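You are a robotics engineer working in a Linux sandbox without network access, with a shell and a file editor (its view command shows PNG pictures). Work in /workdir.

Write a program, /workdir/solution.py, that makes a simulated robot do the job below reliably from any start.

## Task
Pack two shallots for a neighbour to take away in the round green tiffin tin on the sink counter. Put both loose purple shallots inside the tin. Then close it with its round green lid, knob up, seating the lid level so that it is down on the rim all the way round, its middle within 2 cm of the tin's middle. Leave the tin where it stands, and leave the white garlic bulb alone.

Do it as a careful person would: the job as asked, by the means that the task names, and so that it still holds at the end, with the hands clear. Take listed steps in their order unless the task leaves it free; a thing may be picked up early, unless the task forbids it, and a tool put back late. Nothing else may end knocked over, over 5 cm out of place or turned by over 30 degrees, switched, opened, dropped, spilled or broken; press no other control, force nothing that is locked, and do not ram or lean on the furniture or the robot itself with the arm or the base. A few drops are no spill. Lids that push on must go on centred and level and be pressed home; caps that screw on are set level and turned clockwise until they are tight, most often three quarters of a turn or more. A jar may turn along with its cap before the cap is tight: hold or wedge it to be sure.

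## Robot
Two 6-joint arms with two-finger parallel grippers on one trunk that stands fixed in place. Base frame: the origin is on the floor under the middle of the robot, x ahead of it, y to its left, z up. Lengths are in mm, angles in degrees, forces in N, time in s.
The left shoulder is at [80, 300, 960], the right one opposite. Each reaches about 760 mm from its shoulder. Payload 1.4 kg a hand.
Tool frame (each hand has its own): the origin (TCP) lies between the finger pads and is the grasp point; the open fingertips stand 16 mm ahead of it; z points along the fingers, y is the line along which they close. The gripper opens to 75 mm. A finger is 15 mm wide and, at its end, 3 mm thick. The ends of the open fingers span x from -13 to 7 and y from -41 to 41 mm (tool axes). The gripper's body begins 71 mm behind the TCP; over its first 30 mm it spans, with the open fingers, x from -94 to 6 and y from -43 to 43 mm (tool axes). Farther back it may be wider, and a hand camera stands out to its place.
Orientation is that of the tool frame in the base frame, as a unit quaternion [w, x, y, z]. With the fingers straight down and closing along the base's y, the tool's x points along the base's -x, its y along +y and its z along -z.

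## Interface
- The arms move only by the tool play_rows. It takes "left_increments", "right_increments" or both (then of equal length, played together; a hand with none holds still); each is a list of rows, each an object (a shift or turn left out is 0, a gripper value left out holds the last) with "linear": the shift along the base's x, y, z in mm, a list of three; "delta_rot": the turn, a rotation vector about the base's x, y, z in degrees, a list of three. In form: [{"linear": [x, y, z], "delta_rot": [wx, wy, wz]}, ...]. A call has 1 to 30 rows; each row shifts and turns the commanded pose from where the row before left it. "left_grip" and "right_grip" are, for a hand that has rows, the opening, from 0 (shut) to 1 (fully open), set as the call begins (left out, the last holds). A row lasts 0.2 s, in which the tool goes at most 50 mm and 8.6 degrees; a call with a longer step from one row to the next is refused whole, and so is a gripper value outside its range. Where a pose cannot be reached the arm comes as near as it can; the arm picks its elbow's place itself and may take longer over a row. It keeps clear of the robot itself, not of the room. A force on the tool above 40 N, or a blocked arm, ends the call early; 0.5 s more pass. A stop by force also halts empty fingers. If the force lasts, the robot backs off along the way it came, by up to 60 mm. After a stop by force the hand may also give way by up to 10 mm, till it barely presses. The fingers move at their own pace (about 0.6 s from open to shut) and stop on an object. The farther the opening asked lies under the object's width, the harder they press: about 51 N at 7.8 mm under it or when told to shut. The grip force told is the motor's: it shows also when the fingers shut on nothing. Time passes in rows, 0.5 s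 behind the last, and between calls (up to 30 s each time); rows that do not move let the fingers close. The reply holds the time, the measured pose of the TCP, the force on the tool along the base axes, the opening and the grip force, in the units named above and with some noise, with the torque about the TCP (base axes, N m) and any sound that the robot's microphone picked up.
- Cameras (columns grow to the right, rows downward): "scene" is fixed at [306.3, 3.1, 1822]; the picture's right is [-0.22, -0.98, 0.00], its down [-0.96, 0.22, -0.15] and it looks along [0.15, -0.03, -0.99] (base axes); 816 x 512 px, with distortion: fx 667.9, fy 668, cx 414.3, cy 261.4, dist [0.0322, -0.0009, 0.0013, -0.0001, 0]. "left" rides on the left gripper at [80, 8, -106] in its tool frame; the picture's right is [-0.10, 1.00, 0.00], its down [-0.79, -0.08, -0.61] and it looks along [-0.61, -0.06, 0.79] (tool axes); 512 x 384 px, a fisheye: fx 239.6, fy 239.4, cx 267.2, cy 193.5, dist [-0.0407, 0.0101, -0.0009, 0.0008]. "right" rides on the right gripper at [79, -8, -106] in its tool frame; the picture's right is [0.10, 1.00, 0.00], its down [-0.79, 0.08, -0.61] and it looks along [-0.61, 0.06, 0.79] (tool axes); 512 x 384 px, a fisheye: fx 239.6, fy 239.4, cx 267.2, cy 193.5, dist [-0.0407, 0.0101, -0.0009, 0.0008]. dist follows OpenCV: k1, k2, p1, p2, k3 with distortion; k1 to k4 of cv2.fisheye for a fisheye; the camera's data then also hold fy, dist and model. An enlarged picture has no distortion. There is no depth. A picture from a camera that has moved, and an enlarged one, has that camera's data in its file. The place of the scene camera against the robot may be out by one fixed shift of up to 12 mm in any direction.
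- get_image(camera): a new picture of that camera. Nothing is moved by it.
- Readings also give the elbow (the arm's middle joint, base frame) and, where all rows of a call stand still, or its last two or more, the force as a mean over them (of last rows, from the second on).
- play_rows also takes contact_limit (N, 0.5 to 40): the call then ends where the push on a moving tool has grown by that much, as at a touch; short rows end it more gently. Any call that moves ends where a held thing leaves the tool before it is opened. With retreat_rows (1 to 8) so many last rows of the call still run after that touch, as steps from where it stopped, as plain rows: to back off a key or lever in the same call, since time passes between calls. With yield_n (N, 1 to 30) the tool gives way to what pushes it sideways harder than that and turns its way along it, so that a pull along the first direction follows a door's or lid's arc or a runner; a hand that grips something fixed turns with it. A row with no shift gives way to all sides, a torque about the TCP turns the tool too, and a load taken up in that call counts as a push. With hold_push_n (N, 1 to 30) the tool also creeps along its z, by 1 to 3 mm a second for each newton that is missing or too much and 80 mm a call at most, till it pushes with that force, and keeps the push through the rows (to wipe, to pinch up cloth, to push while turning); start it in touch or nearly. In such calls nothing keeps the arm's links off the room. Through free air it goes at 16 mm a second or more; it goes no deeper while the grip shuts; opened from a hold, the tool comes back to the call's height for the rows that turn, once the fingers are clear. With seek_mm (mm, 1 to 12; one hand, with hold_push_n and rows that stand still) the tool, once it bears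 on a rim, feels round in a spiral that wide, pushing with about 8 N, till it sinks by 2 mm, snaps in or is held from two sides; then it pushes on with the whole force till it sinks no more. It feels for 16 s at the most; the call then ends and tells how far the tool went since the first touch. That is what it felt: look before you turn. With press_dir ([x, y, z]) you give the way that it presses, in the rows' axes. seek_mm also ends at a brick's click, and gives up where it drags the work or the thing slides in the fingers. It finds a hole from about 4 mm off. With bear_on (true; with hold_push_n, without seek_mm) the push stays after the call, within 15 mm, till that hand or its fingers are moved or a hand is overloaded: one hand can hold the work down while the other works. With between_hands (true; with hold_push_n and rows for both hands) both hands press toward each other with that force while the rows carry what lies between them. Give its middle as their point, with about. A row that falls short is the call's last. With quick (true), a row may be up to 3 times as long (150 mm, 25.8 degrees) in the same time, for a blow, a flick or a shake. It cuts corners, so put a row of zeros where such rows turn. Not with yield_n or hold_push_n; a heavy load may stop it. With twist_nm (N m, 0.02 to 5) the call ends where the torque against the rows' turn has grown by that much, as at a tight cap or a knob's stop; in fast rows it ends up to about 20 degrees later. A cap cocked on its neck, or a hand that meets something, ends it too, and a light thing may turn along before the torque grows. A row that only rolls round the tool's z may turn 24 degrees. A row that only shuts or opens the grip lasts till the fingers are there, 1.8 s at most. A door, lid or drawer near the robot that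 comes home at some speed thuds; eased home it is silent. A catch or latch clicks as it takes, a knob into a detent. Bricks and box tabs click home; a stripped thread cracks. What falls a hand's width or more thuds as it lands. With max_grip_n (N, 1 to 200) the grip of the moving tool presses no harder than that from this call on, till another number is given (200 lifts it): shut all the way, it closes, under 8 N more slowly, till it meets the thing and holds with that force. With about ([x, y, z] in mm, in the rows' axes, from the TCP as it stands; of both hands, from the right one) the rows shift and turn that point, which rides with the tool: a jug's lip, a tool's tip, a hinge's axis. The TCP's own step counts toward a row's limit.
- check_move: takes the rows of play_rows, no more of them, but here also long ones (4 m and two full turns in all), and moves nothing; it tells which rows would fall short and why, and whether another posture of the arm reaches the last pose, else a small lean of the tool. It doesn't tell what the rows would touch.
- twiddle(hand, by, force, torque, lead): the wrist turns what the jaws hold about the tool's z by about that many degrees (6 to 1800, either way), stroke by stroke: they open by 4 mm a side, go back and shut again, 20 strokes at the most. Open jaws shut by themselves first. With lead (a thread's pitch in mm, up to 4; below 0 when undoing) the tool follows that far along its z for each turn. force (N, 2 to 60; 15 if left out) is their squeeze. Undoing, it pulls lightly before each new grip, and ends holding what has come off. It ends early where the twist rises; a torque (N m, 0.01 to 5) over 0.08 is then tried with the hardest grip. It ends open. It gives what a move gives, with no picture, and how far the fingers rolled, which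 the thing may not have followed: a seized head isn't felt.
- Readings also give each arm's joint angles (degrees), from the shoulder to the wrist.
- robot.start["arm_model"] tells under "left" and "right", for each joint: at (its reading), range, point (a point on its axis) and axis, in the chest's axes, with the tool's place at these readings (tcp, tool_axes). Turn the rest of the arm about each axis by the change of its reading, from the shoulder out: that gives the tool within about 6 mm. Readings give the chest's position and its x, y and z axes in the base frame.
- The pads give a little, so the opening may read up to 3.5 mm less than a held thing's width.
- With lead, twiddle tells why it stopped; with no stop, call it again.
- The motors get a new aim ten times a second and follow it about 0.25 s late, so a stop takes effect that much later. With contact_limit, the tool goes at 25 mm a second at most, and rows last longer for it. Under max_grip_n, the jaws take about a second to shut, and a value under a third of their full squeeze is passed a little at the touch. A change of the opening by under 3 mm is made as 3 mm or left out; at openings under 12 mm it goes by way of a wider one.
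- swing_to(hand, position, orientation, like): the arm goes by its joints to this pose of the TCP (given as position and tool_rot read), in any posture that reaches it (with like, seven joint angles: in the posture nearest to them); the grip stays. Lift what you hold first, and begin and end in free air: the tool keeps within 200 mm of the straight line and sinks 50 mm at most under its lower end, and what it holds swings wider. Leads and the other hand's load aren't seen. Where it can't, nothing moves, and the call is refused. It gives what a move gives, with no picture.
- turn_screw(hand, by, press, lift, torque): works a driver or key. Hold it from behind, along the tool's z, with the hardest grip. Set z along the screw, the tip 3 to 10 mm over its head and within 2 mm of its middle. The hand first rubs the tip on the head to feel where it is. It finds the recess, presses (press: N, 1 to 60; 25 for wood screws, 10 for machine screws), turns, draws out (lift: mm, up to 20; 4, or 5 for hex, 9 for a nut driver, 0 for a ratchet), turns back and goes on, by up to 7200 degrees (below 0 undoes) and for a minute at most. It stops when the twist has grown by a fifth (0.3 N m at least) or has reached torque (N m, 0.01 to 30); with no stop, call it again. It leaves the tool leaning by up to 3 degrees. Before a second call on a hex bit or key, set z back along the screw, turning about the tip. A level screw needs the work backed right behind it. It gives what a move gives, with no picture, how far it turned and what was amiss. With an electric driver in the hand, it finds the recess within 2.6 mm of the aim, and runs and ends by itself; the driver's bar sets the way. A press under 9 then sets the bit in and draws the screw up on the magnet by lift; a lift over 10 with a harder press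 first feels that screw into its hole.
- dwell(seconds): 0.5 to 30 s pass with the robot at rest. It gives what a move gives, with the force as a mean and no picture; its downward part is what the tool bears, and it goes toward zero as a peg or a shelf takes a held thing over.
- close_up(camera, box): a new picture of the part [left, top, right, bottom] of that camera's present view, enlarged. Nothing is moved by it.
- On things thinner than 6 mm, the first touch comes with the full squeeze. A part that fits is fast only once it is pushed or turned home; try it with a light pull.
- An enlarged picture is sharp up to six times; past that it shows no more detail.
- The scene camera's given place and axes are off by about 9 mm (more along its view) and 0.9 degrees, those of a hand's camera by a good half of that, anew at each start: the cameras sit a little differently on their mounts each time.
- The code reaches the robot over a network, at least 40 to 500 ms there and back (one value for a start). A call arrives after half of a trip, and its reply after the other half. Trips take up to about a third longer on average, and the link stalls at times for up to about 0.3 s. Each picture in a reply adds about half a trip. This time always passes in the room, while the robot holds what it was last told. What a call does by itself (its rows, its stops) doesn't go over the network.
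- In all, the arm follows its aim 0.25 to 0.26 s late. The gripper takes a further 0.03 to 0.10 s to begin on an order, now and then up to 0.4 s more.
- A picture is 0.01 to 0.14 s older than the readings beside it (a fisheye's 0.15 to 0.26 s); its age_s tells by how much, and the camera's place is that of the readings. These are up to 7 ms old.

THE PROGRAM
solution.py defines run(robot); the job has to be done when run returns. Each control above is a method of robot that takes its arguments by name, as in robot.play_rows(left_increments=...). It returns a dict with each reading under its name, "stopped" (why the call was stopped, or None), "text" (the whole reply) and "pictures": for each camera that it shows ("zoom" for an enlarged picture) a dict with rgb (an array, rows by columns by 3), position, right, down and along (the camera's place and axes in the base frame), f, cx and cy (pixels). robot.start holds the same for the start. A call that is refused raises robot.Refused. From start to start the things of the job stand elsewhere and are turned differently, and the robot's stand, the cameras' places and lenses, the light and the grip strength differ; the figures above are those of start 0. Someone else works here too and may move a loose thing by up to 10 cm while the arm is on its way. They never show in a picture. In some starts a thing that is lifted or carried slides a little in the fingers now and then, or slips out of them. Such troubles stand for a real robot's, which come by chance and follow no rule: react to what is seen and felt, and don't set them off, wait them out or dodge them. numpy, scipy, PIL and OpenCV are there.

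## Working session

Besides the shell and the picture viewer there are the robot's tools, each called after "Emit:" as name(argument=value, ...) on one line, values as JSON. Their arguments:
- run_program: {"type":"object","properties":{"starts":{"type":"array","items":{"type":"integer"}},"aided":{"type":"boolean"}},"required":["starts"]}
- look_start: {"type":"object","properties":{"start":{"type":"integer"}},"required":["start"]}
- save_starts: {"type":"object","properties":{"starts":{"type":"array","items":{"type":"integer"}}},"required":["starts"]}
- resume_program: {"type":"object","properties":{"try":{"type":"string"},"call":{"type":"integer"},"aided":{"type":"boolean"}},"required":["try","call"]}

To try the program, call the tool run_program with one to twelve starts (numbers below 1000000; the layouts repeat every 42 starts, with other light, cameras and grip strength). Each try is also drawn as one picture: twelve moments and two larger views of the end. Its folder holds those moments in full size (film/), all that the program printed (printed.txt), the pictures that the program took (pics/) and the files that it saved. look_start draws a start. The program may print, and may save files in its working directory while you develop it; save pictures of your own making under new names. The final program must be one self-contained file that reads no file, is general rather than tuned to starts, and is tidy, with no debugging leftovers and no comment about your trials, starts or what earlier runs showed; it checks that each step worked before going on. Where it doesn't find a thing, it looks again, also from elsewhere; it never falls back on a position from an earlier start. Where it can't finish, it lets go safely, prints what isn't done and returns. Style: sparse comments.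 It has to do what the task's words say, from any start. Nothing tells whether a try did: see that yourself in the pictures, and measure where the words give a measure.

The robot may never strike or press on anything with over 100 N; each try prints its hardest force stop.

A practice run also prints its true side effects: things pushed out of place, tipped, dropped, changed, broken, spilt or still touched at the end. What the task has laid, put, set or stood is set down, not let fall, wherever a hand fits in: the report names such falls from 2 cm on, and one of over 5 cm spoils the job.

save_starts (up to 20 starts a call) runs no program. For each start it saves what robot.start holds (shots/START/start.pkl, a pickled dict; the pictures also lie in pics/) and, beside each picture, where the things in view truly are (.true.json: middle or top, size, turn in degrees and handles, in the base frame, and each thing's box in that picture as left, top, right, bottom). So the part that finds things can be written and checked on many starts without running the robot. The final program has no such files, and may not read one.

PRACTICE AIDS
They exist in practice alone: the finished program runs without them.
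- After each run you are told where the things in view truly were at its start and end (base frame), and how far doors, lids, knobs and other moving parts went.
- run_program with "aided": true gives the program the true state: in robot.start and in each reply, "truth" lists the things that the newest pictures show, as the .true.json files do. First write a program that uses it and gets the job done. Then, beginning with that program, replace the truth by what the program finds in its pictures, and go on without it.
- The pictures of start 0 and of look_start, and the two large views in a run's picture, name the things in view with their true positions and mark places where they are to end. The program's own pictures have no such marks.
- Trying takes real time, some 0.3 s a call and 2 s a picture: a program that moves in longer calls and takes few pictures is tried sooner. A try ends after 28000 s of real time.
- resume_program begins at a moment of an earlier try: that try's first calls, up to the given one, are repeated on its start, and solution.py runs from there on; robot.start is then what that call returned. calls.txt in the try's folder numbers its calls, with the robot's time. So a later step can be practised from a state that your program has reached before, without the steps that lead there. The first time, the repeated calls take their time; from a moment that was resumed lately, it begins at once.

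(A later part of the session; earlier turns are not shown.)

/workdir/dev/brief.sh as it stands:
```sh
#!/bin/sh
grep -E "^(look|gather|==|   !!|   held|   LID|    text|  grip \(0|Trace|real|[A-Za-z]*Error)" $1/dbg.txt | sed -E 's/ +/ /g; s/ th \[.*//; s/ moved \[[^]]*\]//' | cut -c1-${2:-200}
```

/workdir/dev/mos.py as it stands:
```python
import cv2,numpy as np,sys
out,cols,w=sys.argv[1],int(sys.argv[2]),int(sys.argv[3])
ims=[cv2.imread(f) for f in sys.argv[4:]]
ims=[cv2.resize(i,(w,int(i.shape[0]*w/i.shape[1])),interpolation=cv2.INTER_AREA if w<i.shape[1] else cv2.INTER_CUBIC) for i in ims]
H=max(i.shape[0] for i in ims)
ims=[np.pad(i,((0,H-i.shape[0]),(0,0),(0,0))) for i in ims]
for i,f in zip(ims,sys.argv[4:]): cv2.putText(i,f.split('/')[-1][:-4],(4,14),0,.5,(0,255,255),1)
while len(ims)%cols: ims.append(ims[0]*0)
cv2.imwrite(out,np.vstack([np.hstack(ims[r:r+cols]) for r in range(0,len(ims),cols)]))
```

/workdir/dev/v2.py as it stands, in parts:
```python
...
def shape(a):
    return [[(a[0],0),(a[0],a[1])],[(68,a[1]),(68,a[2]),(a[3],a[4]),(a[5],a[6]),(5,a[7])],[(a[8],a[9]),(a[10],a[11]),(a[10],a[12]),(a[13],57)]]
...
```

```bash
cd /workdir; sh dev/brief.sh runs/009_start2 
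```

```text
gather v1 corner [373.5 73.5 860. ] ('tin', [439, 11, 860]) ('lid', [448, 157, 860]) ('shallot', [452, -172, 860]) ('shallot', [541, -25, 860]) ('garlic', [698, 38, 860]) packed []
look v2 left dx [-9.9 -0.5 10.1] dr [ 0.5 -5.2 -0.4] z 1.3 -> shift [-9.9 -0.5 10.1] twist [ 0.5 -5.2 -0.4] tin:1.00/0.82 lid:1.00/0.85 shallot:1.00/0.92 shallot:0.00/0.00
look v3 right dx [ 0.7 0.9 -8.9] dr [2.1 1.4 0.8] z 0.6 -> shift [ 0.7 0.9 -8.9] twist [2.1 1.4 0.8] tin:0.85/0.95 lid:0.46/1.00 shallot:1.00/0.97 shallot:0.44/0.82
look v4 right dx [1.6 8.1 0.8] dr [-0. -0.3 -0.4] z 1.2 -> shift [ 2.3 9. -8.1] twist [2. 1.1 0.4] tin:0.63/0.96 lid:0.00/0.00 shallot:1.00/0.62 shallot:1.00/0.51
look v5 right dx [0.8 0.3 0.6] dr [0. 0.1 0.1] z 0.3 -> shift [ 3.2 9.3 -7.5] twist [2.1 1.2 0.5] tin:0.62/0.85 lid:0.00/0.00 shallot:1.00/0.69 shallot:1.00/0.44
 grip (0, 18.0) w 28.1 15.7 at [ 443.3 -172.7 880.2] F [2.7, 1.2, -0.6]
look v6 right dx [-2.3 -7.9 -0.8] dr [-0.3 -0. 0.5] z 1.2 -> shift [ 0.9 1.4 -8.3] twist [1.8 1.2 1. ] tin:0.80/0.80 lid:0.67/0.98 shallot:0.72/0.64
== fill False
gather v7 corner [373.5 73.5 860. ] ('tin', [439, 11, 860]) ('lid', [448, 157, 860]) ('shallot', [540, -25, 860]) ('garlic', [698, 38, 860]) packed [[464.0, 21.0]]
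look v8 right dx [ 2.7 0.2 -0. ] dr [ 0.2 -0.4 0. ] z 0.8 -> shift [ 3.5 1.7 -8.4] twist [2. 0.8 1. ] tin:0.46/0.95 lid:0.21/1.00 shallot:0.49/0.74
look v9 right dx [-1.1 0.9 0.7] dr [-0. 0.1 -0. ] z 0.4 -> shift [ 2.4 2.6 -7.7] twist [2. 0.9 0.9] tin:0.45/1.00 lid:0.10/1.00 shallot:0.26/0.60
 grip (0, 18.0) w 26.4 14.8 at [536.2 -24.2 890.3] F [-2.7, -2.3, -0.3]
 text stopped in row 3 (right hand): the held thing left the tool; the commanded pose is now the measured one
 !! glide the right arm stopped: stopped in row 3 (right hand): the held thing left the tool; the commanded pose is now the measured one
 !! fill the right arm stopped: stopped in row 3 (right hand): the held thing left the tool; the commanded pose is now the measured one
== fill the right arm stopped: stopped in row 3 (right hand): the held thing left the tool; the commanded pose is now the measured one
gather v10 corner [373.5 73.5 860. ] ('tin', [439, 11, 860]) ('lid', [448, 157, 860]) ('shallot', [554, -29, 860]) ('garlic', [698, 38, 860]) packed [[464.0, 20.0]]
look v11 right dx [-0.2 0.8 0.3] dr [ 0.1 -0. 0.1] z 0.6 -> shift [ 2.2 3.4 -7.4] twist [2.1 0.9 1. ] tin:0.38/0.94 lid:0.16/1.00 shallot:1.00/0.67
look v12 right dx [ 0.6 -0. -0.7] dr [ 0.1 0. -0. ] z 0.2 -> shift [ 2.8 3.4 -8.1] twist [2.2 0.9 1. ] tin:0.39/0.83 lid:0.06/1.00 shallot:0.74/0.76
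 grip (0, 18.0) w 0.0 3.2 at [550.2 -28.7 879.6] F [3.0, 2.0, 1.5]
 !! fill missed the shallot
== fill missed the shallot
gather v13 corner [373.5 73.5 860. ] ('tin', [439, 11, 860]) ('lid', [448, 157, 860]) ('shallot', [577, -37, 860]) ('garlic', [698, 38, 860]) packed [[465.0, 21.0]]
look v14 left dx [1.3 1.6 0.6] dr [0.2 0.9 0.1] z 0.7 -> shift [-8.6 1.2 10.8] twist [ 0.7 -4.3 -0.4] tin:0.40/1.00 lid:0.00/0.00 shallot:0.59/0.39
look v15 left dx [-1. -2. -1.4] dr [ 0.4 0.2 -0.7] z 1.0 -> shift [-9.6 -0.8 9.4] twist [ 1.1 -4.1 -1. ] tin:0.31/0.89 lid:0.00/0.00 shallot:0.00/0.00
 grip (0, 18.0) w 29.1 15.3 at [575. -35.3 880.8] F [3.7, -2.1, 1.2]
look v16 left dx [ 6.1 1.1 -7. ] dr [ 2.2 0.7 -0.2] z 1.8 -> shift [-3.5 0.3 2.3] twist [ 3.4 -3.4 -1.3] tin:0.79/0.73 lid:0.93/0.96
== fill False
gather v17 corner [373.5 73.5 860. ] ('tin', [439, 11, 860]) ('lid', [448, 157, 860]) ('garlic', [698, 38, 860]) packed [[465.0, 20.0], [400.0, 7.0]]
== fill True
gather v18 corner [373.5 73.5 860. ] ('tin', [439, 11, 860]) ('lid', [448, 157, 860]) ('garlic', [698, 38, 860]) packed [[464.0, 20.0], [400.0, 7.0]]
 !! look the lid is not where it was
look v19 left dx [2.7 4.8 3.8] dr [-0.4 -1.3 -0.1] z 1.1 -> shift [-3.5 0.3 2.3] twist [ 3.4 -3.4 -1.3] tin:1.00/0.82 lid:0.84/0.01
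 !! close the lid is not where it was
== close the lid is not where it was
gather v20 corner [373.5 73.5 860. ] ('tin', [439, 11, 860]) ('lid', [483, 238, 860]) ('garlic', [698, 38, 860]) packed [[465.0, 21.0], [400.0, 7.0]]
look v21 left dx [-4.2 -1. 2.5] dr [-2.6 -2.3 0.3] z 0.7 -> shift [-7.7 -0.7 4.8] twist [ 0.7 -5.7 -0.9] tin:1.00/0.79 lid:1.00/0.80
look v22 left dx [2.2 6.8 6.6] dr [ 0.6 -0.1 0.3] z 1.0 -> shift [-5.5 6.1 11.5] twist [ 1.3 -5.8 -0.6] tin:0.57/0.80 lid:0.81/0.84
look v23 left dx [0.4 1.2 0.1] dr [ 0.4 0.1 -0.3] z 0.6 -> shift [-5.2 7.3 11.5] twist [ 1.7 -5.7 -0.9] tin:0.56/0.58 lid:1.00/0.72
 grip (0, 45.0) w 38.8 41.5 at [478.5 237.7 902.1] F [-2.2, 0.8, 0.2]
look v24 left dx [ 0.1 -0.4 -0.6] dr [-0.1 0.2 0. ] z 0.3 -> shift [-5.1 6.9 11. ] twist [ 1.6 -5.5 -0.8] tin:0.64/0.84 lid:0.83/0.84
 held [27.5 0.1 31.8] lid-tin [ 25.8 232.2 61.7] tilt 3.9 gap 11.6
look v25 left dx [ 1. -5. -2.6] dr [ 0.4 0.2 -0.2] z 0.7 -> shift [-4.1 1.9 8.3] twist [ 2. -5.4 -1. ] tin:0.33/0.86 lid:0.58/0.69
 held [27.6 -0.1 31.7] lid-tin [-0.6 -2.4 94.9] tilt 2.1 gap 42.6
look v26 left dx [-0.1 -0.2 0.3] dr [ 0. -0. -0.] z 0.2 -> shift [-4.2 1.7 8.6] twist [ 2. -5.4 -1. ] tin:0.35/0.74 lid:0.55/0.64
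 held [27.7 0. 31.9] lid-tin [-1. 0.9 80. ] tilt 0.5 gap 26.0
look v27 left dx [-0.2 -0.3 -0.1] dr [ 0. 0. -0.] z 0.3 -> shift [-4.4 1.5 8.5] twist [ 2. -5.4 -1. ] tin:0.36/0.69 lid:0.53/0.59
 held [27.7 0.1 31.8] lid-tin [-0.7 -0.8 67.9] tilt 0.2 gap 13.6
look v28 left dx [ 0. -0.1 0.5] dr [0. 0. 0.] z 0.3 -> shift [-4.4 1.4 9. ] twist [ 2. -5.4 -1. ] tin:0.42/0.73 lid:0.49/0.71
 held [27. -0.8 32.8] lid-tin [ 0.1 -2.9 52.9] tilt 1.0 gap -0.5
== close False
gather v29 corner [373.5 73.5 860. ] ('tin', [440, 11, 860]) ('lid', [436, 10, 860]) ('garlic', [698, 38, 860]) packed []
look v30 left dx [0.1 1.6 0.7] dr [-0.1 -0. -0. ] z 0.3 -> shift [-4.3 3. 9.7] twist [ 1.9 -5.4 -1. ] tin:0.53/0.77 lid:0.57/0.53
 LID-tin [-1.4 -2.2 53. ] tilt 2.7 gap 1.5
== close True
real 914.7 in calls 880.5 cpu 35.0
```

```bash
cd /workdir; sh dev/brief.sh runs/009_start1 | sed -n '10,60p'; sh dev/brief.sh runs/009_start0 | tail -16; python3 dev/mos.py /tmp/m.jpg 2 900 runs/009_start5/v20* runs/009_start5/v21* runs/009_start5/v19* runs/009_start2/v30*  runs/009_start2/v28* runs/009_start0/v2[01]_r*
```

```text
look v8 right dx [ 2.9 -0.3 -3. ] dr [-1.2 -0. 0.1] z 0.9 -> shift [-4.2 -7.2 2.9] twist [-0.1 -3.8 -0.1] tin:0.76/0.87 lid:0.19/1.00 shallot:1.00/0.77
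look v9 right dx [ 0.2 0. -0.5] dr [-0.2 0.1 0.1] z 0.5 -> shift [-4. -7.2 2.3] twist [-0.2 -3.7 -0. ] tin:0.71/0.95 lid:0.00/0.00 shallot:1.00/0.72
 grip (0, 18.0) w 29.4 15.7 at [ 511.5 -157.8 885.2] F [-3.7, 1.0, -0.4]
 !! look the lid is not where it was
look v10 right dx [ 1.8 -2.2 1.5] dr [ 0.5 0.6 -0.4] z 0.6 -> shift [-4. -7.2 2.3] twist [-0.2 -3.7 -0. ] tin:0.65/0.71 lid:0.79/0.07
 !! fill the lid is not where it was
== fill the lid is not where it was
gather v11 corner [422. 57. 860.] ('tin', [477, -49, 860]) ('lid', [494, 161, 860]) ('shallot', [502, -168, 860]) ('garlic', [444, -138, 860]) packed [[495.0, -61.0]]
look v12 right dx [-2.2 -1.3 2.4] dr [ 1. -0.2 -0.4] z 0.6 -> shift [-6.3 -8.4 4.7] twist [ 0.8 -3.9 -0.5] tin:1.00/0.93 lid:0.57/1.00 shallot:1.00/0.77
look v13 right dx [ 0.2 1.5 -0.1] dr [-0.9 -0.1 -0.1] z 0.7 -> shift [-6.1 -6.9 4.6] twist [-0.2 -4.1 -0.6] tin:0.70/0.95 lid:0.48/0.98 shallot:1.00/0.79
look v14 right dx [0.7 0.4 0.1] dr [ 0.3 0. -0.2] z 0.4 -> shift [-5.4 -6.5 4.6] twist [ 0.1 -4. -0.7] tin:0.78/0.84 lid:0.02/1.00 shallot:1.00/0.79
 grip (0, 18.0) w 30.1 15.5 at [ 494.2 -170.4 886.1] F [0.3, 0.3, 1.3]
look v15 right dx [ 1.3 1.2 -4. ] dr [-0.5 0.1 0.5] z 0.8 -> shift [-4.1 -5.3 0.7] twist [-0.4 -3.9 -0.3] tin:0.82/0.78 lid:1.00/0.93
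== fill False
gather v16 corner [422. 57. 860.] ('tin', [477, -49, 860]) ('lid', [494, 161, 860]) ('garlic', [460, 84, 860]) packed [[495.0, -61.0], [473.0, -23.0]]
== fill True
gather v17 corner [422. 57. 860.] ('tin', [477, -50, 860]) ('lid', [494, 161, 860]) ('garlic', [460, 84, 860]) packed [[495.0, -61.0], [473.0, -23.0]]
look v18 right dx [-3. 1. 6.] dr [ 0.8 0.4 -0.8] z 0.9 -> shift [-7.1 -4.3 6.6] twist [ 0.3 -3.5 -1.1] tin:0.00/0.00 lid:0.67/1.00
look v19 right dx [-0.2 0.9 0.2] dr [ 0.1 0.2 -0.1] z 0.4 -> shift [-7.3 -3.3 6.8] twist [ 0.4 -3.3 -1.2] tin:0.00/0.00 lid:1.00/0.98
 grip (0, 45.0) w 38.4 41.0 at [495.8 158.1 899.7] F [0.1, 0.4, 1.7]
look v20 right dx [0. 0. 0.] dr [0. 0. 0.] z 0.0 -> shift [-7.3 -3.3 6.8] twist [ 0.4 -3.3 -1.2] tin:0.00/0.00 lid:0.83/0.87
 held [30.4 0.1 25.7] lid-tin [ 4.2 192.4 65.5] tilt 1.2 gap 12.3
look v21 right dx [-2.1 0.7 0.1] dr [-0.1 -0. -0.1] z 0.3 -> shift [-9.4 -2.6 6.9] twist [ 0.3 -3.4 -1.3] tin:0.27/1.00 lid:0.63/0.67
 held [31.4 0.9 25. ] lid-tin [-6.7 -0.9 98.7] tilt 1.9 gap 46.3
look v22 right dx [ 0.2 -0.2 0.6] dr [-0. 0. -0.] z 0.3 -> shift [-9.1 -2.9 7.4] twist [ 0.3 -3.3 -1.3] tin:0.27/0.83 lid:0.60/0.66
 held [31.5 0.9 24.8] lid-tin [ 0.9 -0.9 84.2] tilt 0.2 gap 29.9
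look v23 right dx [ 0.1 -0. -0.1] dr [ 0. 0. -0.] z 0.1 -> shift [-9.1 -2.9 7.4] twist [ 0.3 -3.3 -1.3] tin:0.27/0.75 lid:0.56/0.73
 held [31.3 0.9 24.9] lid-tin [ 1.2 0.9 65.4] tilt 0.4 gap 11.3
look v24 right dx [-0. 0. 0.] dr [-0. 0. 0.] z 0.0 -> shift [-9.1 -2.9 7.4] twist [ 0.3 -3.3 -1.3] tin:0.27/0.92 lid:0.56/0.65
 held [31.9 0.9 24.1] lid-tin [-0.1 -0.7 57.2] tilt 0.8 gap 3.6
== close False
gather v25 corner [422. 57. 860.] ('tin', [477, -49, 860]) ('lid', [468, -54, 860]) packed []
look v26 right dx [ 1.1 -1.3 -1.2] dr [ 0.2 -0. -0. ] z 0.3 -> shift [-8. -4.2 6.2] twist [ 0.5 -3.3 -1.3] tin:0.54/0.94 lid:0.74/0.69
 LID-tin [-0.4 -1.9 56.7] tilt 3.3 gap 5.8
look v27 right dx [-0.7 0.5 0.1] dr [-0. 0. 0.] z 0.2 -> shift [-8.7 -3.7 6.3] twist [ 0.5 -3.3 -1.3] tin:0.00/0.00 lid:0.43/0.48
 LID-tin [ 0.7 -2.8 56.6] tilt 2.8 gap 5.2
look v28 right dx [-0.1 0.4 -0.1] dr [-0. 0. 0.] z 0.2 -> shift [-8.8 -3.3 6.2] twist [ 0.5 -3.3 -1.2] tin:0.10/0.78 lid:0.67/0.69
 LID-tin [-0.3 -2.2 56.6] tilt 2.6 gap 5.0
 grip (0, 45.0) w 38.8 41.4 at [473.4 -49.5 963.8] F [3.2, 1.5, -0.2]
look v29 right dx [ 0.2 -0. -0.1] dr [ 0. -0. -0.] z 0.1 -> shift [-8.6 -3.3 6.1] twist [ 0.5 -3.3 -1.3] tin:0.24/0.81 lid:0.60/0.75
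 held [29.1 -0.6 37.4] lid-tin [ -3.2 -5.3 118. ] tilt 3.2 gap 67.0
look v30 right dx [-0.2 0.3 -0. ] dr [-0. -0. 0.] z 0.3 -> shift [-8.8 -3. 6.1] twist [ 0.4 -3.3 -1.2] tin:0.24/0.95 lid:0.57/0.68
 held [29.1 -0.5 37.2] lid-tin [-4.1 -0.4 99.5] tilt 1.4 gap 46.5
look v31 right dx [-0.1 0. 0. ] dr [-0. 0. 0.] z 0.0 -> shift [-8.8 -3. 6.1] twist [ 0.4 -3.3 -1.2] tin:0.24/0.67 lid:0.55/0.70
 held [29.1 -0.5 37.2] lid-tin [-0.1 -0.8 78.9] tilt 0.4 gap 24.9
look v32 right dx [ 0.3 -0.2 -0.2] dr [ 0. -0. -0.] z 0.3 -> shift [-8.6 -3.2 5.9] twist [ 0.4 -3.3 -1.2] tin:0.24/1.00 lid:0.55/0.76
 held [29.1 -0.5 37.2] lid-tin [ 1.3 -1.4 64.7] tilt 0.7 gap 11.0
look v33 right dx [ 0. -0.1 -0.3] dr [-0. -0. 0.] z 0.2 -> shift [-8.5 -3.3 5.6] twist [ 0.4 -3.3 -1.2] tin:0.25/0.95 lid:0.53/0.78
 held [29.1 -0.6 37.2] lid-tin [ 1.2 -1.2 53.9] tilt 0.2 gap -0.3
== close False
gather v34 corner [422. 57. 860.] ('tin', [475, -49, 860]) ('lid', [470, -52, 860]) ('garlic', [444, 40, 860]) packed []
look v15 right dx [ 0.2 -0.2 0.6] dr [ 0.1 0. -0.1] z 0.3 -> shift [ 14.7 -13.1 -13.4] twist [ 0.6 3.7 -0.1] tin:0.21/0.47 lid:0.83/0.92
 held [26.4 0.1 36.4] lid-tin [-83.5 212.7 63.1] tilt 1.0 gap 9.7
look v16 right dx [-1.5 4.2 0.5] dr [-0.3 -0.2 0.3] z 0.6 -> shift [ 13.2 -8.9 -12.9] twist [0.3 3.5 0.2] tin:0.30/0.81 lid:0.58/0.60
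 held [26.2 0.1 36.3] lid-tin [ -4.4 5.7 102.9] tilt 0.4 gap 48.8
look v17 right dx [ 0.5 0.5 -0.6] dr [-0. -0. 0.] z 0.5 -> shift [ 13.7 -8.4 -13.5] twist [0.3 3.5 0.2] tin:0.30/0.89 lid:0.54/0.57
 held [26.2 -0. 36.2] lid-tin [ 2.7 2.7 83.8] tilt 0.5 gap 29.9
look v18 right dx [ 0.2 -0.3 -0.2] dr [ 0. 0. -0.] z 0.3 -> shift [ 13.8 -8.7 -13.7] twist [0.3 3.5 0.2] tin:0.35/0.94 lid:0.50/0.54
 held [26.3 -0. 36.1] lid-tin [ 0.8 -1.2 62.6] tilt 1.6 gap 9.9
look v19 right dx [-0. -0.1 -0.3] dr [ 0. -0. -0.] z 0.2 -> shift [ 13.8 -8.8 -14. ] twist [0.3 3.5 0.2] tin:0.36/1.00 lid:0.52/0.56
 held [26.7 -0.4 35.3] lid-tin [-0.6 -1.2 56.7] tilt 0.9 gap 3.1
== close False
gather v20 corner [436.5 13.5 860. ] ('tin', [573, -112, 860]) ('lid', [562, -112, 860]) ('garlic', [770, -24, 860]) packed []
look v21 right dx [-0.3 0.2 1.7] dr [-0.1 -0.1 0.1] z 0.4 -> shift [ 13.5 -8.6 -12.3] twist [0.2 3.4 0.3] tin:0.52/0.87 lid:0.55/0.66
 LID-tin [ 0.4 -0.7 53.2] tilt 0.3 gap -1.0
== close True
real 605.4 in calls 582.2 cpu 22.6
```

View /tmp/m.jpg

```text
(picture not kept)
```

```bash
cd /workdir; grep -E -A3 "^look v(10|2[3-9]|3[2-5]) " runs/009_start1/dbg.txt | grep -E "truth|LID|held" | sed -E "s/.*'fin lid'/lid/" | cut -c1-130; python3 dev/mos.py /tmp/m.jpg 2 900 runs/009_start1/v{09,10,11,16,24,26,28,35}*
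```

```text
lid, [496.0, 169.0, 888.0], 0), ('fin tin', [483.0, -41.0, 890.0], 0), ('ic bulb', [750.0, 30.0, 884.0], 0)]
   held [31.3  0.9 24.9] moved [-0.1  0.   0.1  0.2 -0.2 -0. ] lid-tin [ 1.2  0.9 65.4] tilt 0.4 gap 11.3
lid, [483.0, -41.0, 955.0], 0), ('fin tin', [483.0, -41.0, 890.0], 0), ('ic bulb', [750.0, 30.0, 884.0], 0)]
   held [31.9  0.9 24.1] moved [ 0.6 -0.  -0.8 -1.1  1.   0. ] lid-tin [-0.1 -0.7 57.2] tilt 0.8 gap 3.6
lid, [482.0, -42.0, 947.0], 1), ('fin tin', [483.0, -41.0, 890.0], 0), ('ic bulb', [750.0, 30.0, 884.0], 0)]
   LID-tin [-0.4 -1.9 56.7] tilt 3.3 gap 5.8
lid, [482.0, -42.0, 946.0], 2), ('fin tin', [483.0, -41.0, 890.0], 0), ('ic bulb', [750.0, 30.0, 884.0], 0)]
   LID-tin [ 0.7 -2.8 56.6] tilt 2.8 gap 5.2
lid, [482.0, -42.0, 946.0], 2), ('fin tin', [483.0, -41.0, 890.0], 0), ('ic bulb', [750.0, 30.0, 884.0], 0)]
   LID-tin [-0.3 -2.2 56.6] tilt 2.6 gap 5.0
lid, [482.0, -42.0, 946.0], 2), ('fin tin', [483.0, -41.0, 890.0], 0), ('ic bulb', [750.0, 30.0, 884.0], 0)]
   held [29.1 -0.6 37.4] moved [-0.4  1.3  0.5  0.5 -1.6 -0. ] lid-tin [ -3.2  -5.3 118. ] tilt 3.2 gap 67.0
lid, [478.0, -44.0, 1007.0], 4), ('fin tin', [482.0, -41.0, 890.0], 0), ('ic bulb', [750.0, 30.0, 884.0], 0)]
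   held [29.1 -0.5 37.2] moved [ 0.1  0.  -0.  -0.2  0.6  0. ] lid-tin [ 1.3 -1.4 64.7] tilt 0.7 gap 11.0
lid, [482.0, -43.0, 954.0], 1), ('fin tin', [482.0, -41.0, 890.0], 0), ('ic bulb', [750.0, 30.0, 884.0], 0)]
   held [29.1 -0.6 37.2] moved [-0.1 -0.   0.  -0.2  0.2 -0. ] lid-tin [ 1.2 -1.2 53.9] tilt 0.2 gap -0.3
lid, [482.0, -43.0, 944.0], 0), ('fin tin', [482.0, -41.0, 890.0], 0), ('ic bulb', [750.0, 30.0, 884.0], 0)]
   LID-tin [ 0.1 -1.6 54. ] tilt 1.1 gap 0.7
lid, [482.0, -43.0, 943.0], 0), ('fin tin', [482.0, -41.0, 890.0], 0), ('ic bulb', [750.0, 30.0, 884.0], 0)]
```

View /tmp/m.jpg

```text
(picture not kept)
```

```bash
cd /workdir; ls runs/009_start1/pics/*.png | tail -16 | tr '\n' ' '; python3 - <<'E'
import cv2,numpy as np,glob
f=sorted(glob.glob('runs/009_start1/pics/*.png'))[3:]
f=[x for x in f]
# v-number to file: skip the 4 mount pictures
fs=f[4:]
print(fs[23],fs[27],fs[9])
a=cv2.imread(fs[23]); b=cv2.imread(fs[9])
o=[cv2.resize(a[90:230,125:305],None,fx=7,fy=7,interpolation=cv2.INTER_NEAREST),cv2.resize(b[20:160,135:315+40],None,fx=7*180/220,fy=7*180/220,interpolation=cv2.INTER_CUBIC)]
o[1]=cv2.resize(o[1],(o[0].shape[1],o[1].shape[0]))
cv2.imwrite('/tmp/m.png',np.vstack(o))
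print(a[150:175:2,185,::-1].tolist())
E
```

```text
runs/009_start1/pics/131_right.png runs/009_start1/pics/136_right.png runs/009_start1/pics/139_right.png runs/009_start1/pics/145_scene.png runs/009_start1/pics/147_right.png runs/009_start1/pics/148_right.png runs/009_start1/pics/150_right.png runs/009_start1/pics/155_right.png runs/009_start1/pics/165_right.png runs/009_start1/pics/167_right.png runs/009_start1/pics/171_right.png runs/009_start1/pics/175_right.png runs/009_start1/pics/177_right.png runs/009_start1/pics/183_scene.png runs/009_start1/pics/185_right.png runs/009_start1/pics/186_right.png runs/009_start1/pics/139_right.png runs/009_start1/pics/150_right.png runs/009_start1/pics/065_right.png
[[208, 222, 212], [210, 210, 207], [189, 187, 185], [186, 185, 185], [36, 39, 46], [33, 31, 36], [36, 32, 24], [39, 33, 28], [42, 35, 26], [45, 35, 28], [96, 86, 77], [66, 57, 49], [39, 31, 24]]
```

View /tmp/m.png

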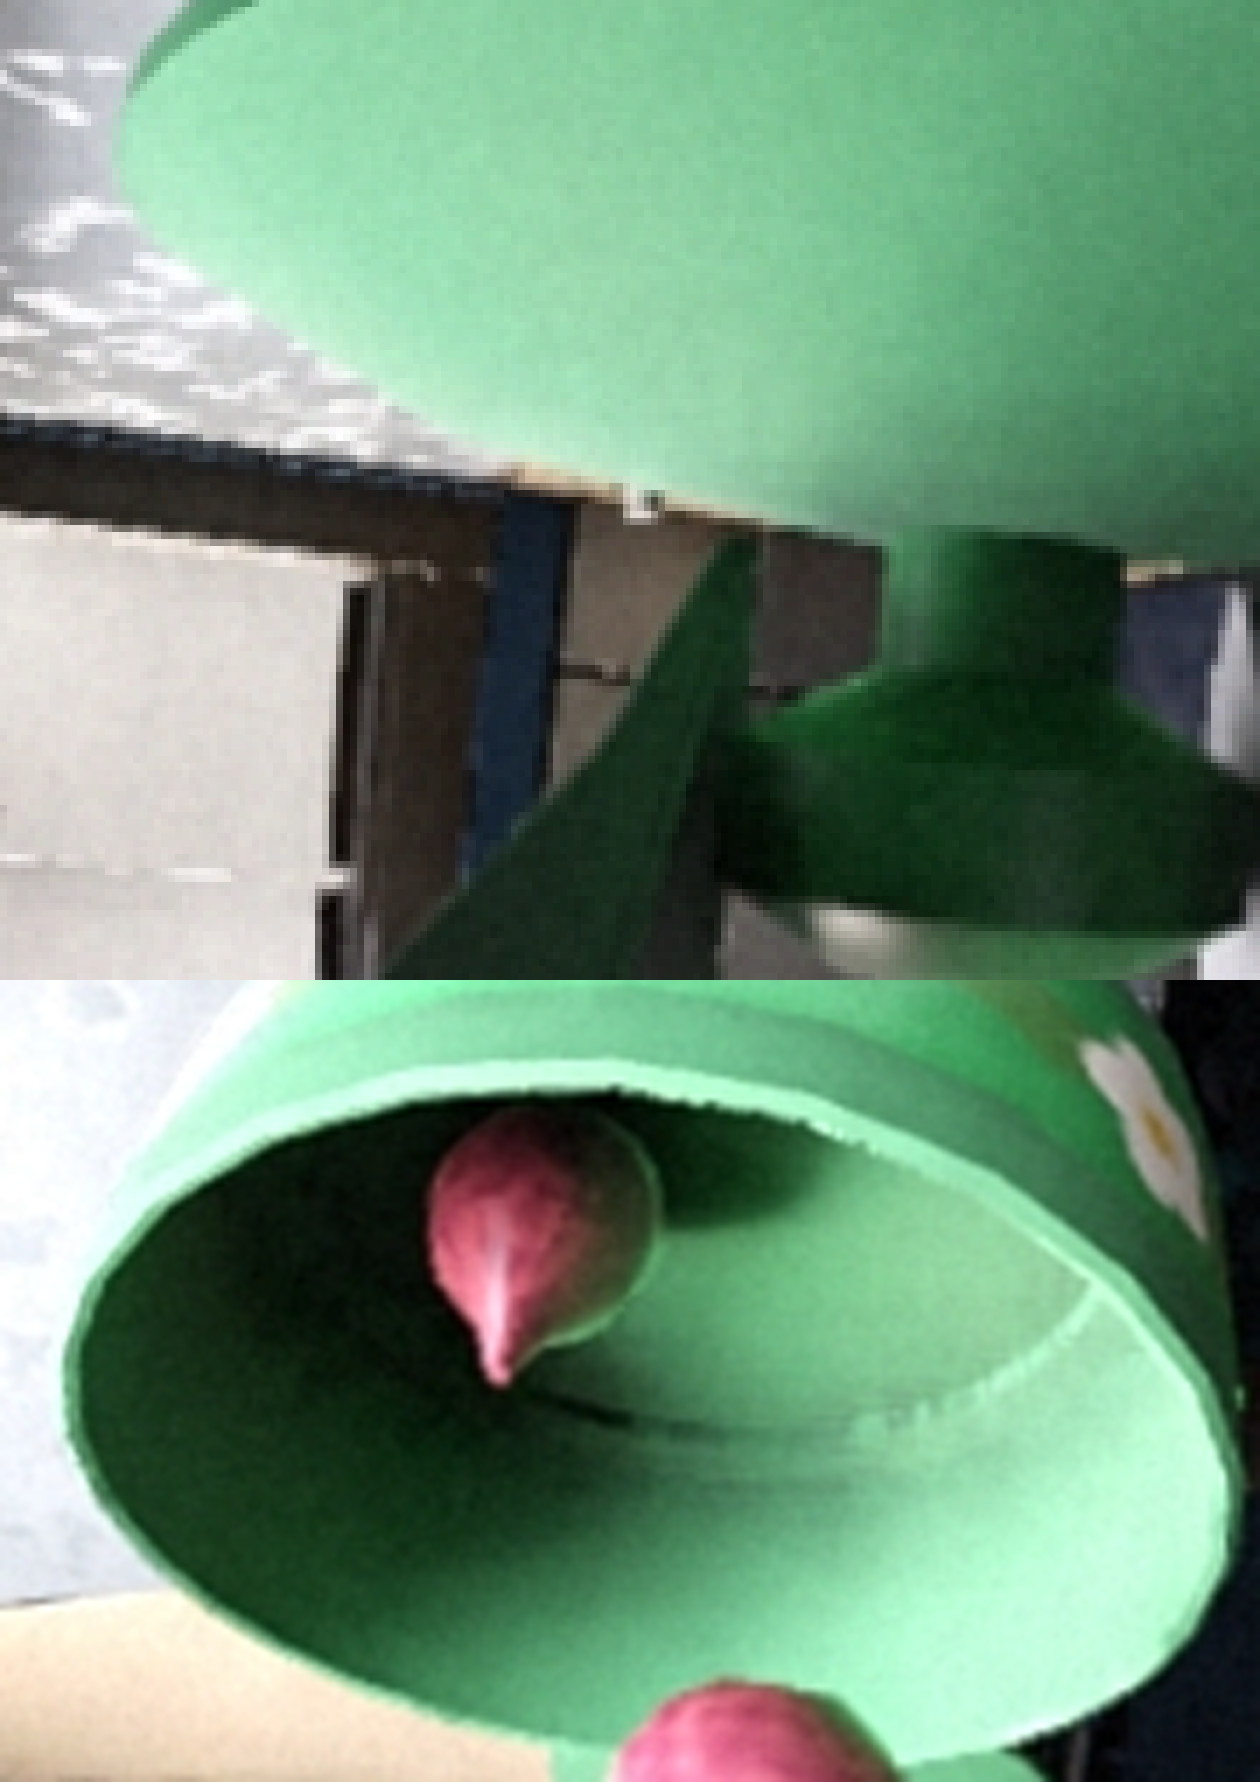

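```bash
cd /workdir; sed -n '/^gather v7/,/^gather v17/p' runs/009_start2/dbg.txt | grep -vE "^look|== |!!" | sed -E "s/, \('fin lid.*//; s/ +/ /g" | cut -c1-150; python3 dev/mos.py /tmp/m.jpg 2 800 runs/009_start2/v{08,09,11,12,14,15}*
```

```text
gather v7 corner [373.5 73.5 860. ] ('tin', [439, 11, 860]) ('lid', [448, 157, 860]) ('shallot', [540, -25, 860]) ('garlic', [698, 38, 860]) packed [[
 truth [('shallot', [543.0, -34.0, 880.0], 0), ('shallot', [463.0, 18.0, 885.0], 38)
 plan left cost 1.6 gap 8.9 [ 30. 14. -21.1 -0.2 -0.2 3.9 18.2 -5.8] end [428.1 4. 892.1]
 plan right cost 0.7 gap 9.5 [-6. 11.6 1.6 -0.2 -0.1 2.2 19.5 15.6] end [428.6 4.7 890.6]
 plan left cost 3.6 gap 5.4 [ 9.8 34.3 -10. 0.8 73.3 46.7 -3.7] end [536.7 -22.8 885.9]
 plan right cost 1.8 gap 5.2 [-34.6 23.3 8.1 0.5 62. 36.1 10.6] end [537.4 -24.8 884.2]
 travel right t 100.2 at [501.9 -33.8 966.1] dq [-0. -0.5 0.6 -0.6 -0.1 0. ] w 75.0
 truth [('shallot', [543.0, -34.0, 880.0], 0), ('shallot', [463.0, 18.0, 885.0], 38)
 plan right cost 2.0 gap 5.0 [-34.6 23.3 8.1 0.5 62. 36.1 10.6] end [535. -24.2 884. ]
 grip (62.02253918249946,) w 63.3 0.1 at [504.5 -33.1 965.8] F [-2.2, -1.8, -1.2]
 glide t 105.6 to [521. -32.3 920. ] err [-1. 0.7 0.2] [ 0. -0.3 -0. ] F [-2.2, -1.4, 0.1] w 63.3 3 calls 1
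 truth [('shallot', [543.0, -34.0, 880.0], 0), ('shallot', [463.0, 18.0, 885.0], 38)
 plan right cost 1.9 gap 5.1 [-34.6 23.3 8.1 0.5 62. 36.1 10.6] end [535.6 -24.3 884.1]
 glide t 109.5 to [525.8 -30. 909.3] err [ 2.2 -1.6 0.3] [-0.3 -0.3 -0.1] F [-1.3, -1.6, -1.4] w 63.3 3 calls 2
 glide t 116.3 to [535.6 -24.3 884.1] err [-0.9 -0.1 -0.2] [ 0.1 -0.1 -0. ] F [10.1, 6.0, 1.1] w 63.3 1.5 calls 4
 grip (0, 18.0) w 26.4 14.8 at [536.2 -24.2 890.3] F [-2.7, -2.3, -0.3]
 text stopped in row 3 (right hand): the held thing left the tool; the commanded pose is now the measured one
 glide t 122.4 to [521.6 -32.4 920.1] err [ 13.2 6.9 -18.5] [ 0.6 -1.3 -0.3] F [0.1, -0.4, 0.0] w 14.8 calls 1
 glide t 124.2 to [521.6 -32.4 920.1] err [2.7 3.3 3.4] [ 0.5 -0.9 0.2] F [6.5, 4.4, 2.0] w 0.0 calls 1
 glide t 126.5 to [499.1 -33.2 964.1] err [ 0.3 -0.3 6.4] [ 0.4 -0.7 0. ] F [-10.7, -7.3, -5.3] w 0.0 calls 1
 grip (75.0,) w 75.0 0.1 at [499.6 -33.5 970.9] F [1.8, 0.5, 0.3]
 travel right t 134.7 at [ 294.2 -457.5 1007.7] dq [ 0.4 -0.8 -0.3 -0.3 -0. 0. ] w 75.0
gather v10 corner [373.5 73.5 860. ] ('tin', [439, 11, 860]) ('lid', [448, 157, 860]) ('shallot', [554, -29, 860]) ('garlic', [698, 38, 860]) packed [
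 truth [('shallot', [559.0, -38.0, 880.0], 38), ('shallot', [463.0, 18.0, 885.0], 38)
 plan left cost 1.6 gap 11.0 [34.8 14.9 -6.6 -0.3 -0.1 4.6 25.8 17.6] end [426.5 8.2 892.8]
 plan right cost 1.0 gap 12.4 [ -4.1 12.4 5.3 -0.2 -0.1 5.5 22.1 -15.6] end [427.9 5.3 893.9]
 plan left cost 2.5 gap 6.0 [ 8.2 37.5 -5.2 0.6 60.7 44.8 -11. ] end [549.9 -26.6 884.2]
 plan right cost 1.3 gap 5.6 [-27.9 24.8 3.6 0.5 69.6 39.3 -15.7] end [550.9 -28.9 883.6]
 travel right t 146.0 at [524.8 -62.8 963. ] dq [-0.2 0.2 -0.2 0.2 0. 0.2] w 75.0
 truth [('shallot', [559.0, -38.0, 880.0], 38), ('shallot', [463.0, 18.0, 885.0], 38)
 plan right cost 1.3 gap 5.7 [-27.9 24.8 3.6 0.5 69.6 39.3 -15.7] end [551.4 -28.4 883.7]
 grip (69.60788858882847,) w 69.7 0.1 at [524.3 -62.2 962.2] F [-6.2, -3.9, -2.2]
 glide t 152.5 to [535.9 -37. 919.7] err [-0.6 0.4 -1.3] [-0.2 0.1 0.1] F [1.1, 0.1, 1.4] w 69.7 3 calls 2
 truth [('shallot', [559.0, -38.0, 880.0], 38), ('shallot', [463.0, 18.0, 885.0], 38)
 plan right cost 1.3 gap 5.6 [-27.9 24.8 3.6 0.5 69.6 39.3 -15.7] end [550.6 -28.2 883.7]
 glide t 154.9 to [539.8 -34.2 908.9] err [-1.7 -0.2 -2. ] [-0.3 0.6 0.1] F [-5.9, -4.1, -1.5] w 69.7 3 calls 1
 glide t 158.5 to [550.6 -28.2 883.7] err [-0.2 0.2 0.9] [ 0.2 -0. -0.1] F [-4.6, -2.8, 0.0] w 69.7 1.5 calls 2
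 grip (0, 18.0) w 0.0 3.2 at [550.2 -28.7 879.6] F [3.0, 2.0, 1.5]
 grip (69.60788858882847,) w 69.3 0.3 at [550.1 -28.5 879.5] F [1.8, 0.5, 0.8]
 glide t 169.5 to [535.1 -36.8 919.7] err [-0.8 0.5 1.7] [0.1 0.1 0. ] F [4.3, 2.0, 0.1] w 69.3 calls 1
 glide t 171.8 to [523.8 -61. 963.7] err [-1.8 0.1 0.9] [-0. 0.3 0. ] F [0.4, 0.8, -1.4] w 69.3 calls 1
 grip (75.0,) w 75.0 0.1 at [522.1 -60.8 967.5] F [-1.8, -1.0, -2.1]
 travel right t 179.7 at [ 294.5 -458.8 1008.7] dq [-0. -0.4 -0.9 0. 0. 0.1] w 75.0
gather v13 corner [373.5 73.5 860. ] ('tin', [439, 11, 860]) ('lid', [448, 157, 860]) ('shallot', [577, -37, 860]) ('garlic', [698, 38, 860]) packed [
 truth [('shallot', [582.0, -46.0, 873.0], 126), ('shallot', [463.0, 18.0, 885.0], 38)
 plan left cost 1.6 gap 9.3 [ 34. 15.3 -16.7 -0.2 -0.2 4. 17.4 12.2] end [428.1 3.9 892.2]
 plan right cost 0.8 gap 8.0 [ 3.9 13.3 16. -0.3 -0. 2.3 11.1 -18.7] end [426.5 8.1 890.6]
 plan left cost 1.3 gap 5.3 [20. 44.7 -1.7 0.4 67.7 45.4 -2. ] end [571.1 -35.3 881.7]
 plan right cost 0.6 gap 5.3 [-7.4 29.1 -0. 0.4 64.9 26.5 12. ] end [572.9 -38.1 882.2]
 travel left t 190.6 at [535.3 -12. 966.3] dq [ 0.2 -0.1 -0.5 -0.3 0.1 -0.1] w 75.0
 truth [('shallot', [582.0, -46.0, 873.0], 126), ('shallot', [463.0, 18.0, 885.0], 38)
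 plan left cost 1.3 gap 5.5 [20. 44.7 -1.7 0.4 67.7 45.4 -2. ] end [572. -35.3 881.9]
 grip (67.6735296437481,) w 68.0 0.0 at [536.9 -11.1 966.1] F [-3.1, 2.6, 0.1]
 glide t 197.3 to [554.9 -24.1 917.9] err [ 1.8 -0.3 -0.1] [-0.1 -0.2 0.1] F [-5.3, 5.4, -0.5] w 68.0 3 calls 2
 truth [('shallot', [582.0, -46.0, 873.0], 126), ('shallot', [463.0, 18.0, 885.0], 38)
 plan left cost 1.3 gap 5.5 [20. 44.7 -1.7 0.4 67.7 45.4 -2. ] end [572. -35.3 881.9]
 glide t 199.8 to [560. -27.5 907.1] err [-1.4 1.2 -1.4] [-0.1 0.5 0.2] F [-6.1, 4.3, -1.0] w 68.0 3 calls 1
 glide t 202.2 to [572. -35.3 881.9] err [-0.4 0.9 0.3] [ 0.4 -0. 0.1] F [-6.3, 5.2, -0.2] w 68.0 1.5 calls 1
 grip (0, 18.0) w 29.1 15.3 at [575. -35.3 880.8] F [3.7, -2.1, 1.2]
 glide t 209.7 to [554.9 -24.1 917.9] err [-1.1 0.6 -4.5] [0.4 0.3 0. ] F [4.2, -3.4, -0.4] w 29.1 calls 1
 glide t 212.1 to [532.9 -12.1 961.9] err [ 0.5 2.7 -5.1] [0.5 0.7 0.1] F [5.8, -3.0, 0.7] w 29.1 calls 1
 plan left cost 1.7 gap 8.6 [ 23.4 14.1 -26.2 -0.2 -0.2 3.5 26.7 -9.9] end [428. 5.4 892.3]
 travel left t 217.0 at [402.8 13.1 972.2] dq [-0.1 0.8 -1.4 0.6 0.3 -0.4] w 29.1
 truth [('shallot', [408.0, 3.0, 959.0], 138), ('shallot', [463.0, 18.0, 885.0], 38)
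 plan left cost 1.6 gap 8.6 [ 23.4 14.1 -26.2 -0.2 -0.2 3.5 26.7 -9.9] end [426.4 2.3 892.3]
 glide t 219.3 to [399.5 11.5 972.3] err [ 1.6 -1.2 -1.6] [0.1 0.4 0.3] F [-3.6, 3.1, -1.9] w 29.1 4 calls 1
 glide t 223.4 to [417.1 9.9 928.3] err [-2. 0.5 -1.1] [ 0.2 0.1 -0.1] F [0.7, -0.5, 1.1] w 29.1 3 calls 2
 glide t 226.0 to [426.4 2.3 892.3] err [-1.6 0.5 0. ] [ 0.2 0.1 -0.1] F [-0.1, 0.3, 1.8] w 29.1 calls 1
 grip (46.0,) w 46.0 0.0 at [425. 2.6 891.8] F [-3.6, 2.4, -0.9]
 glide t 229.9 to [417.1 9.9 928.3] err [-1.6 0.8 -5.7] [0.5 0.7 0.2] F [-1.7, 0.3, -2.3] w 46.0 calls 1
 glide t 232.2 to [399.5 11.5 972.3] err [-0.4 0. -5.4] [ 0.5 0.4 -0.1] F [0.2, 0.9, -0.8] w 46.0 calls 1
 grip (75.0,) w 75.0 0.1 at [399.4 11. 968.1] F [0.3, 0.0, -1.3]
 travel left t 240.2 at [ 285.7 460.8 1016.4] dq [ 0. -0.3 -0.6 0.5 0. -0.2] w 75.0
gather v17 corner [373.5 73.5 860. ] ('tin', [439, 11, 860]) ('lid', [448, 157, 860]) ('garlic', [698, 38, 860]) packed [[465.0, 20.0], [400.0, 7.0]]
```

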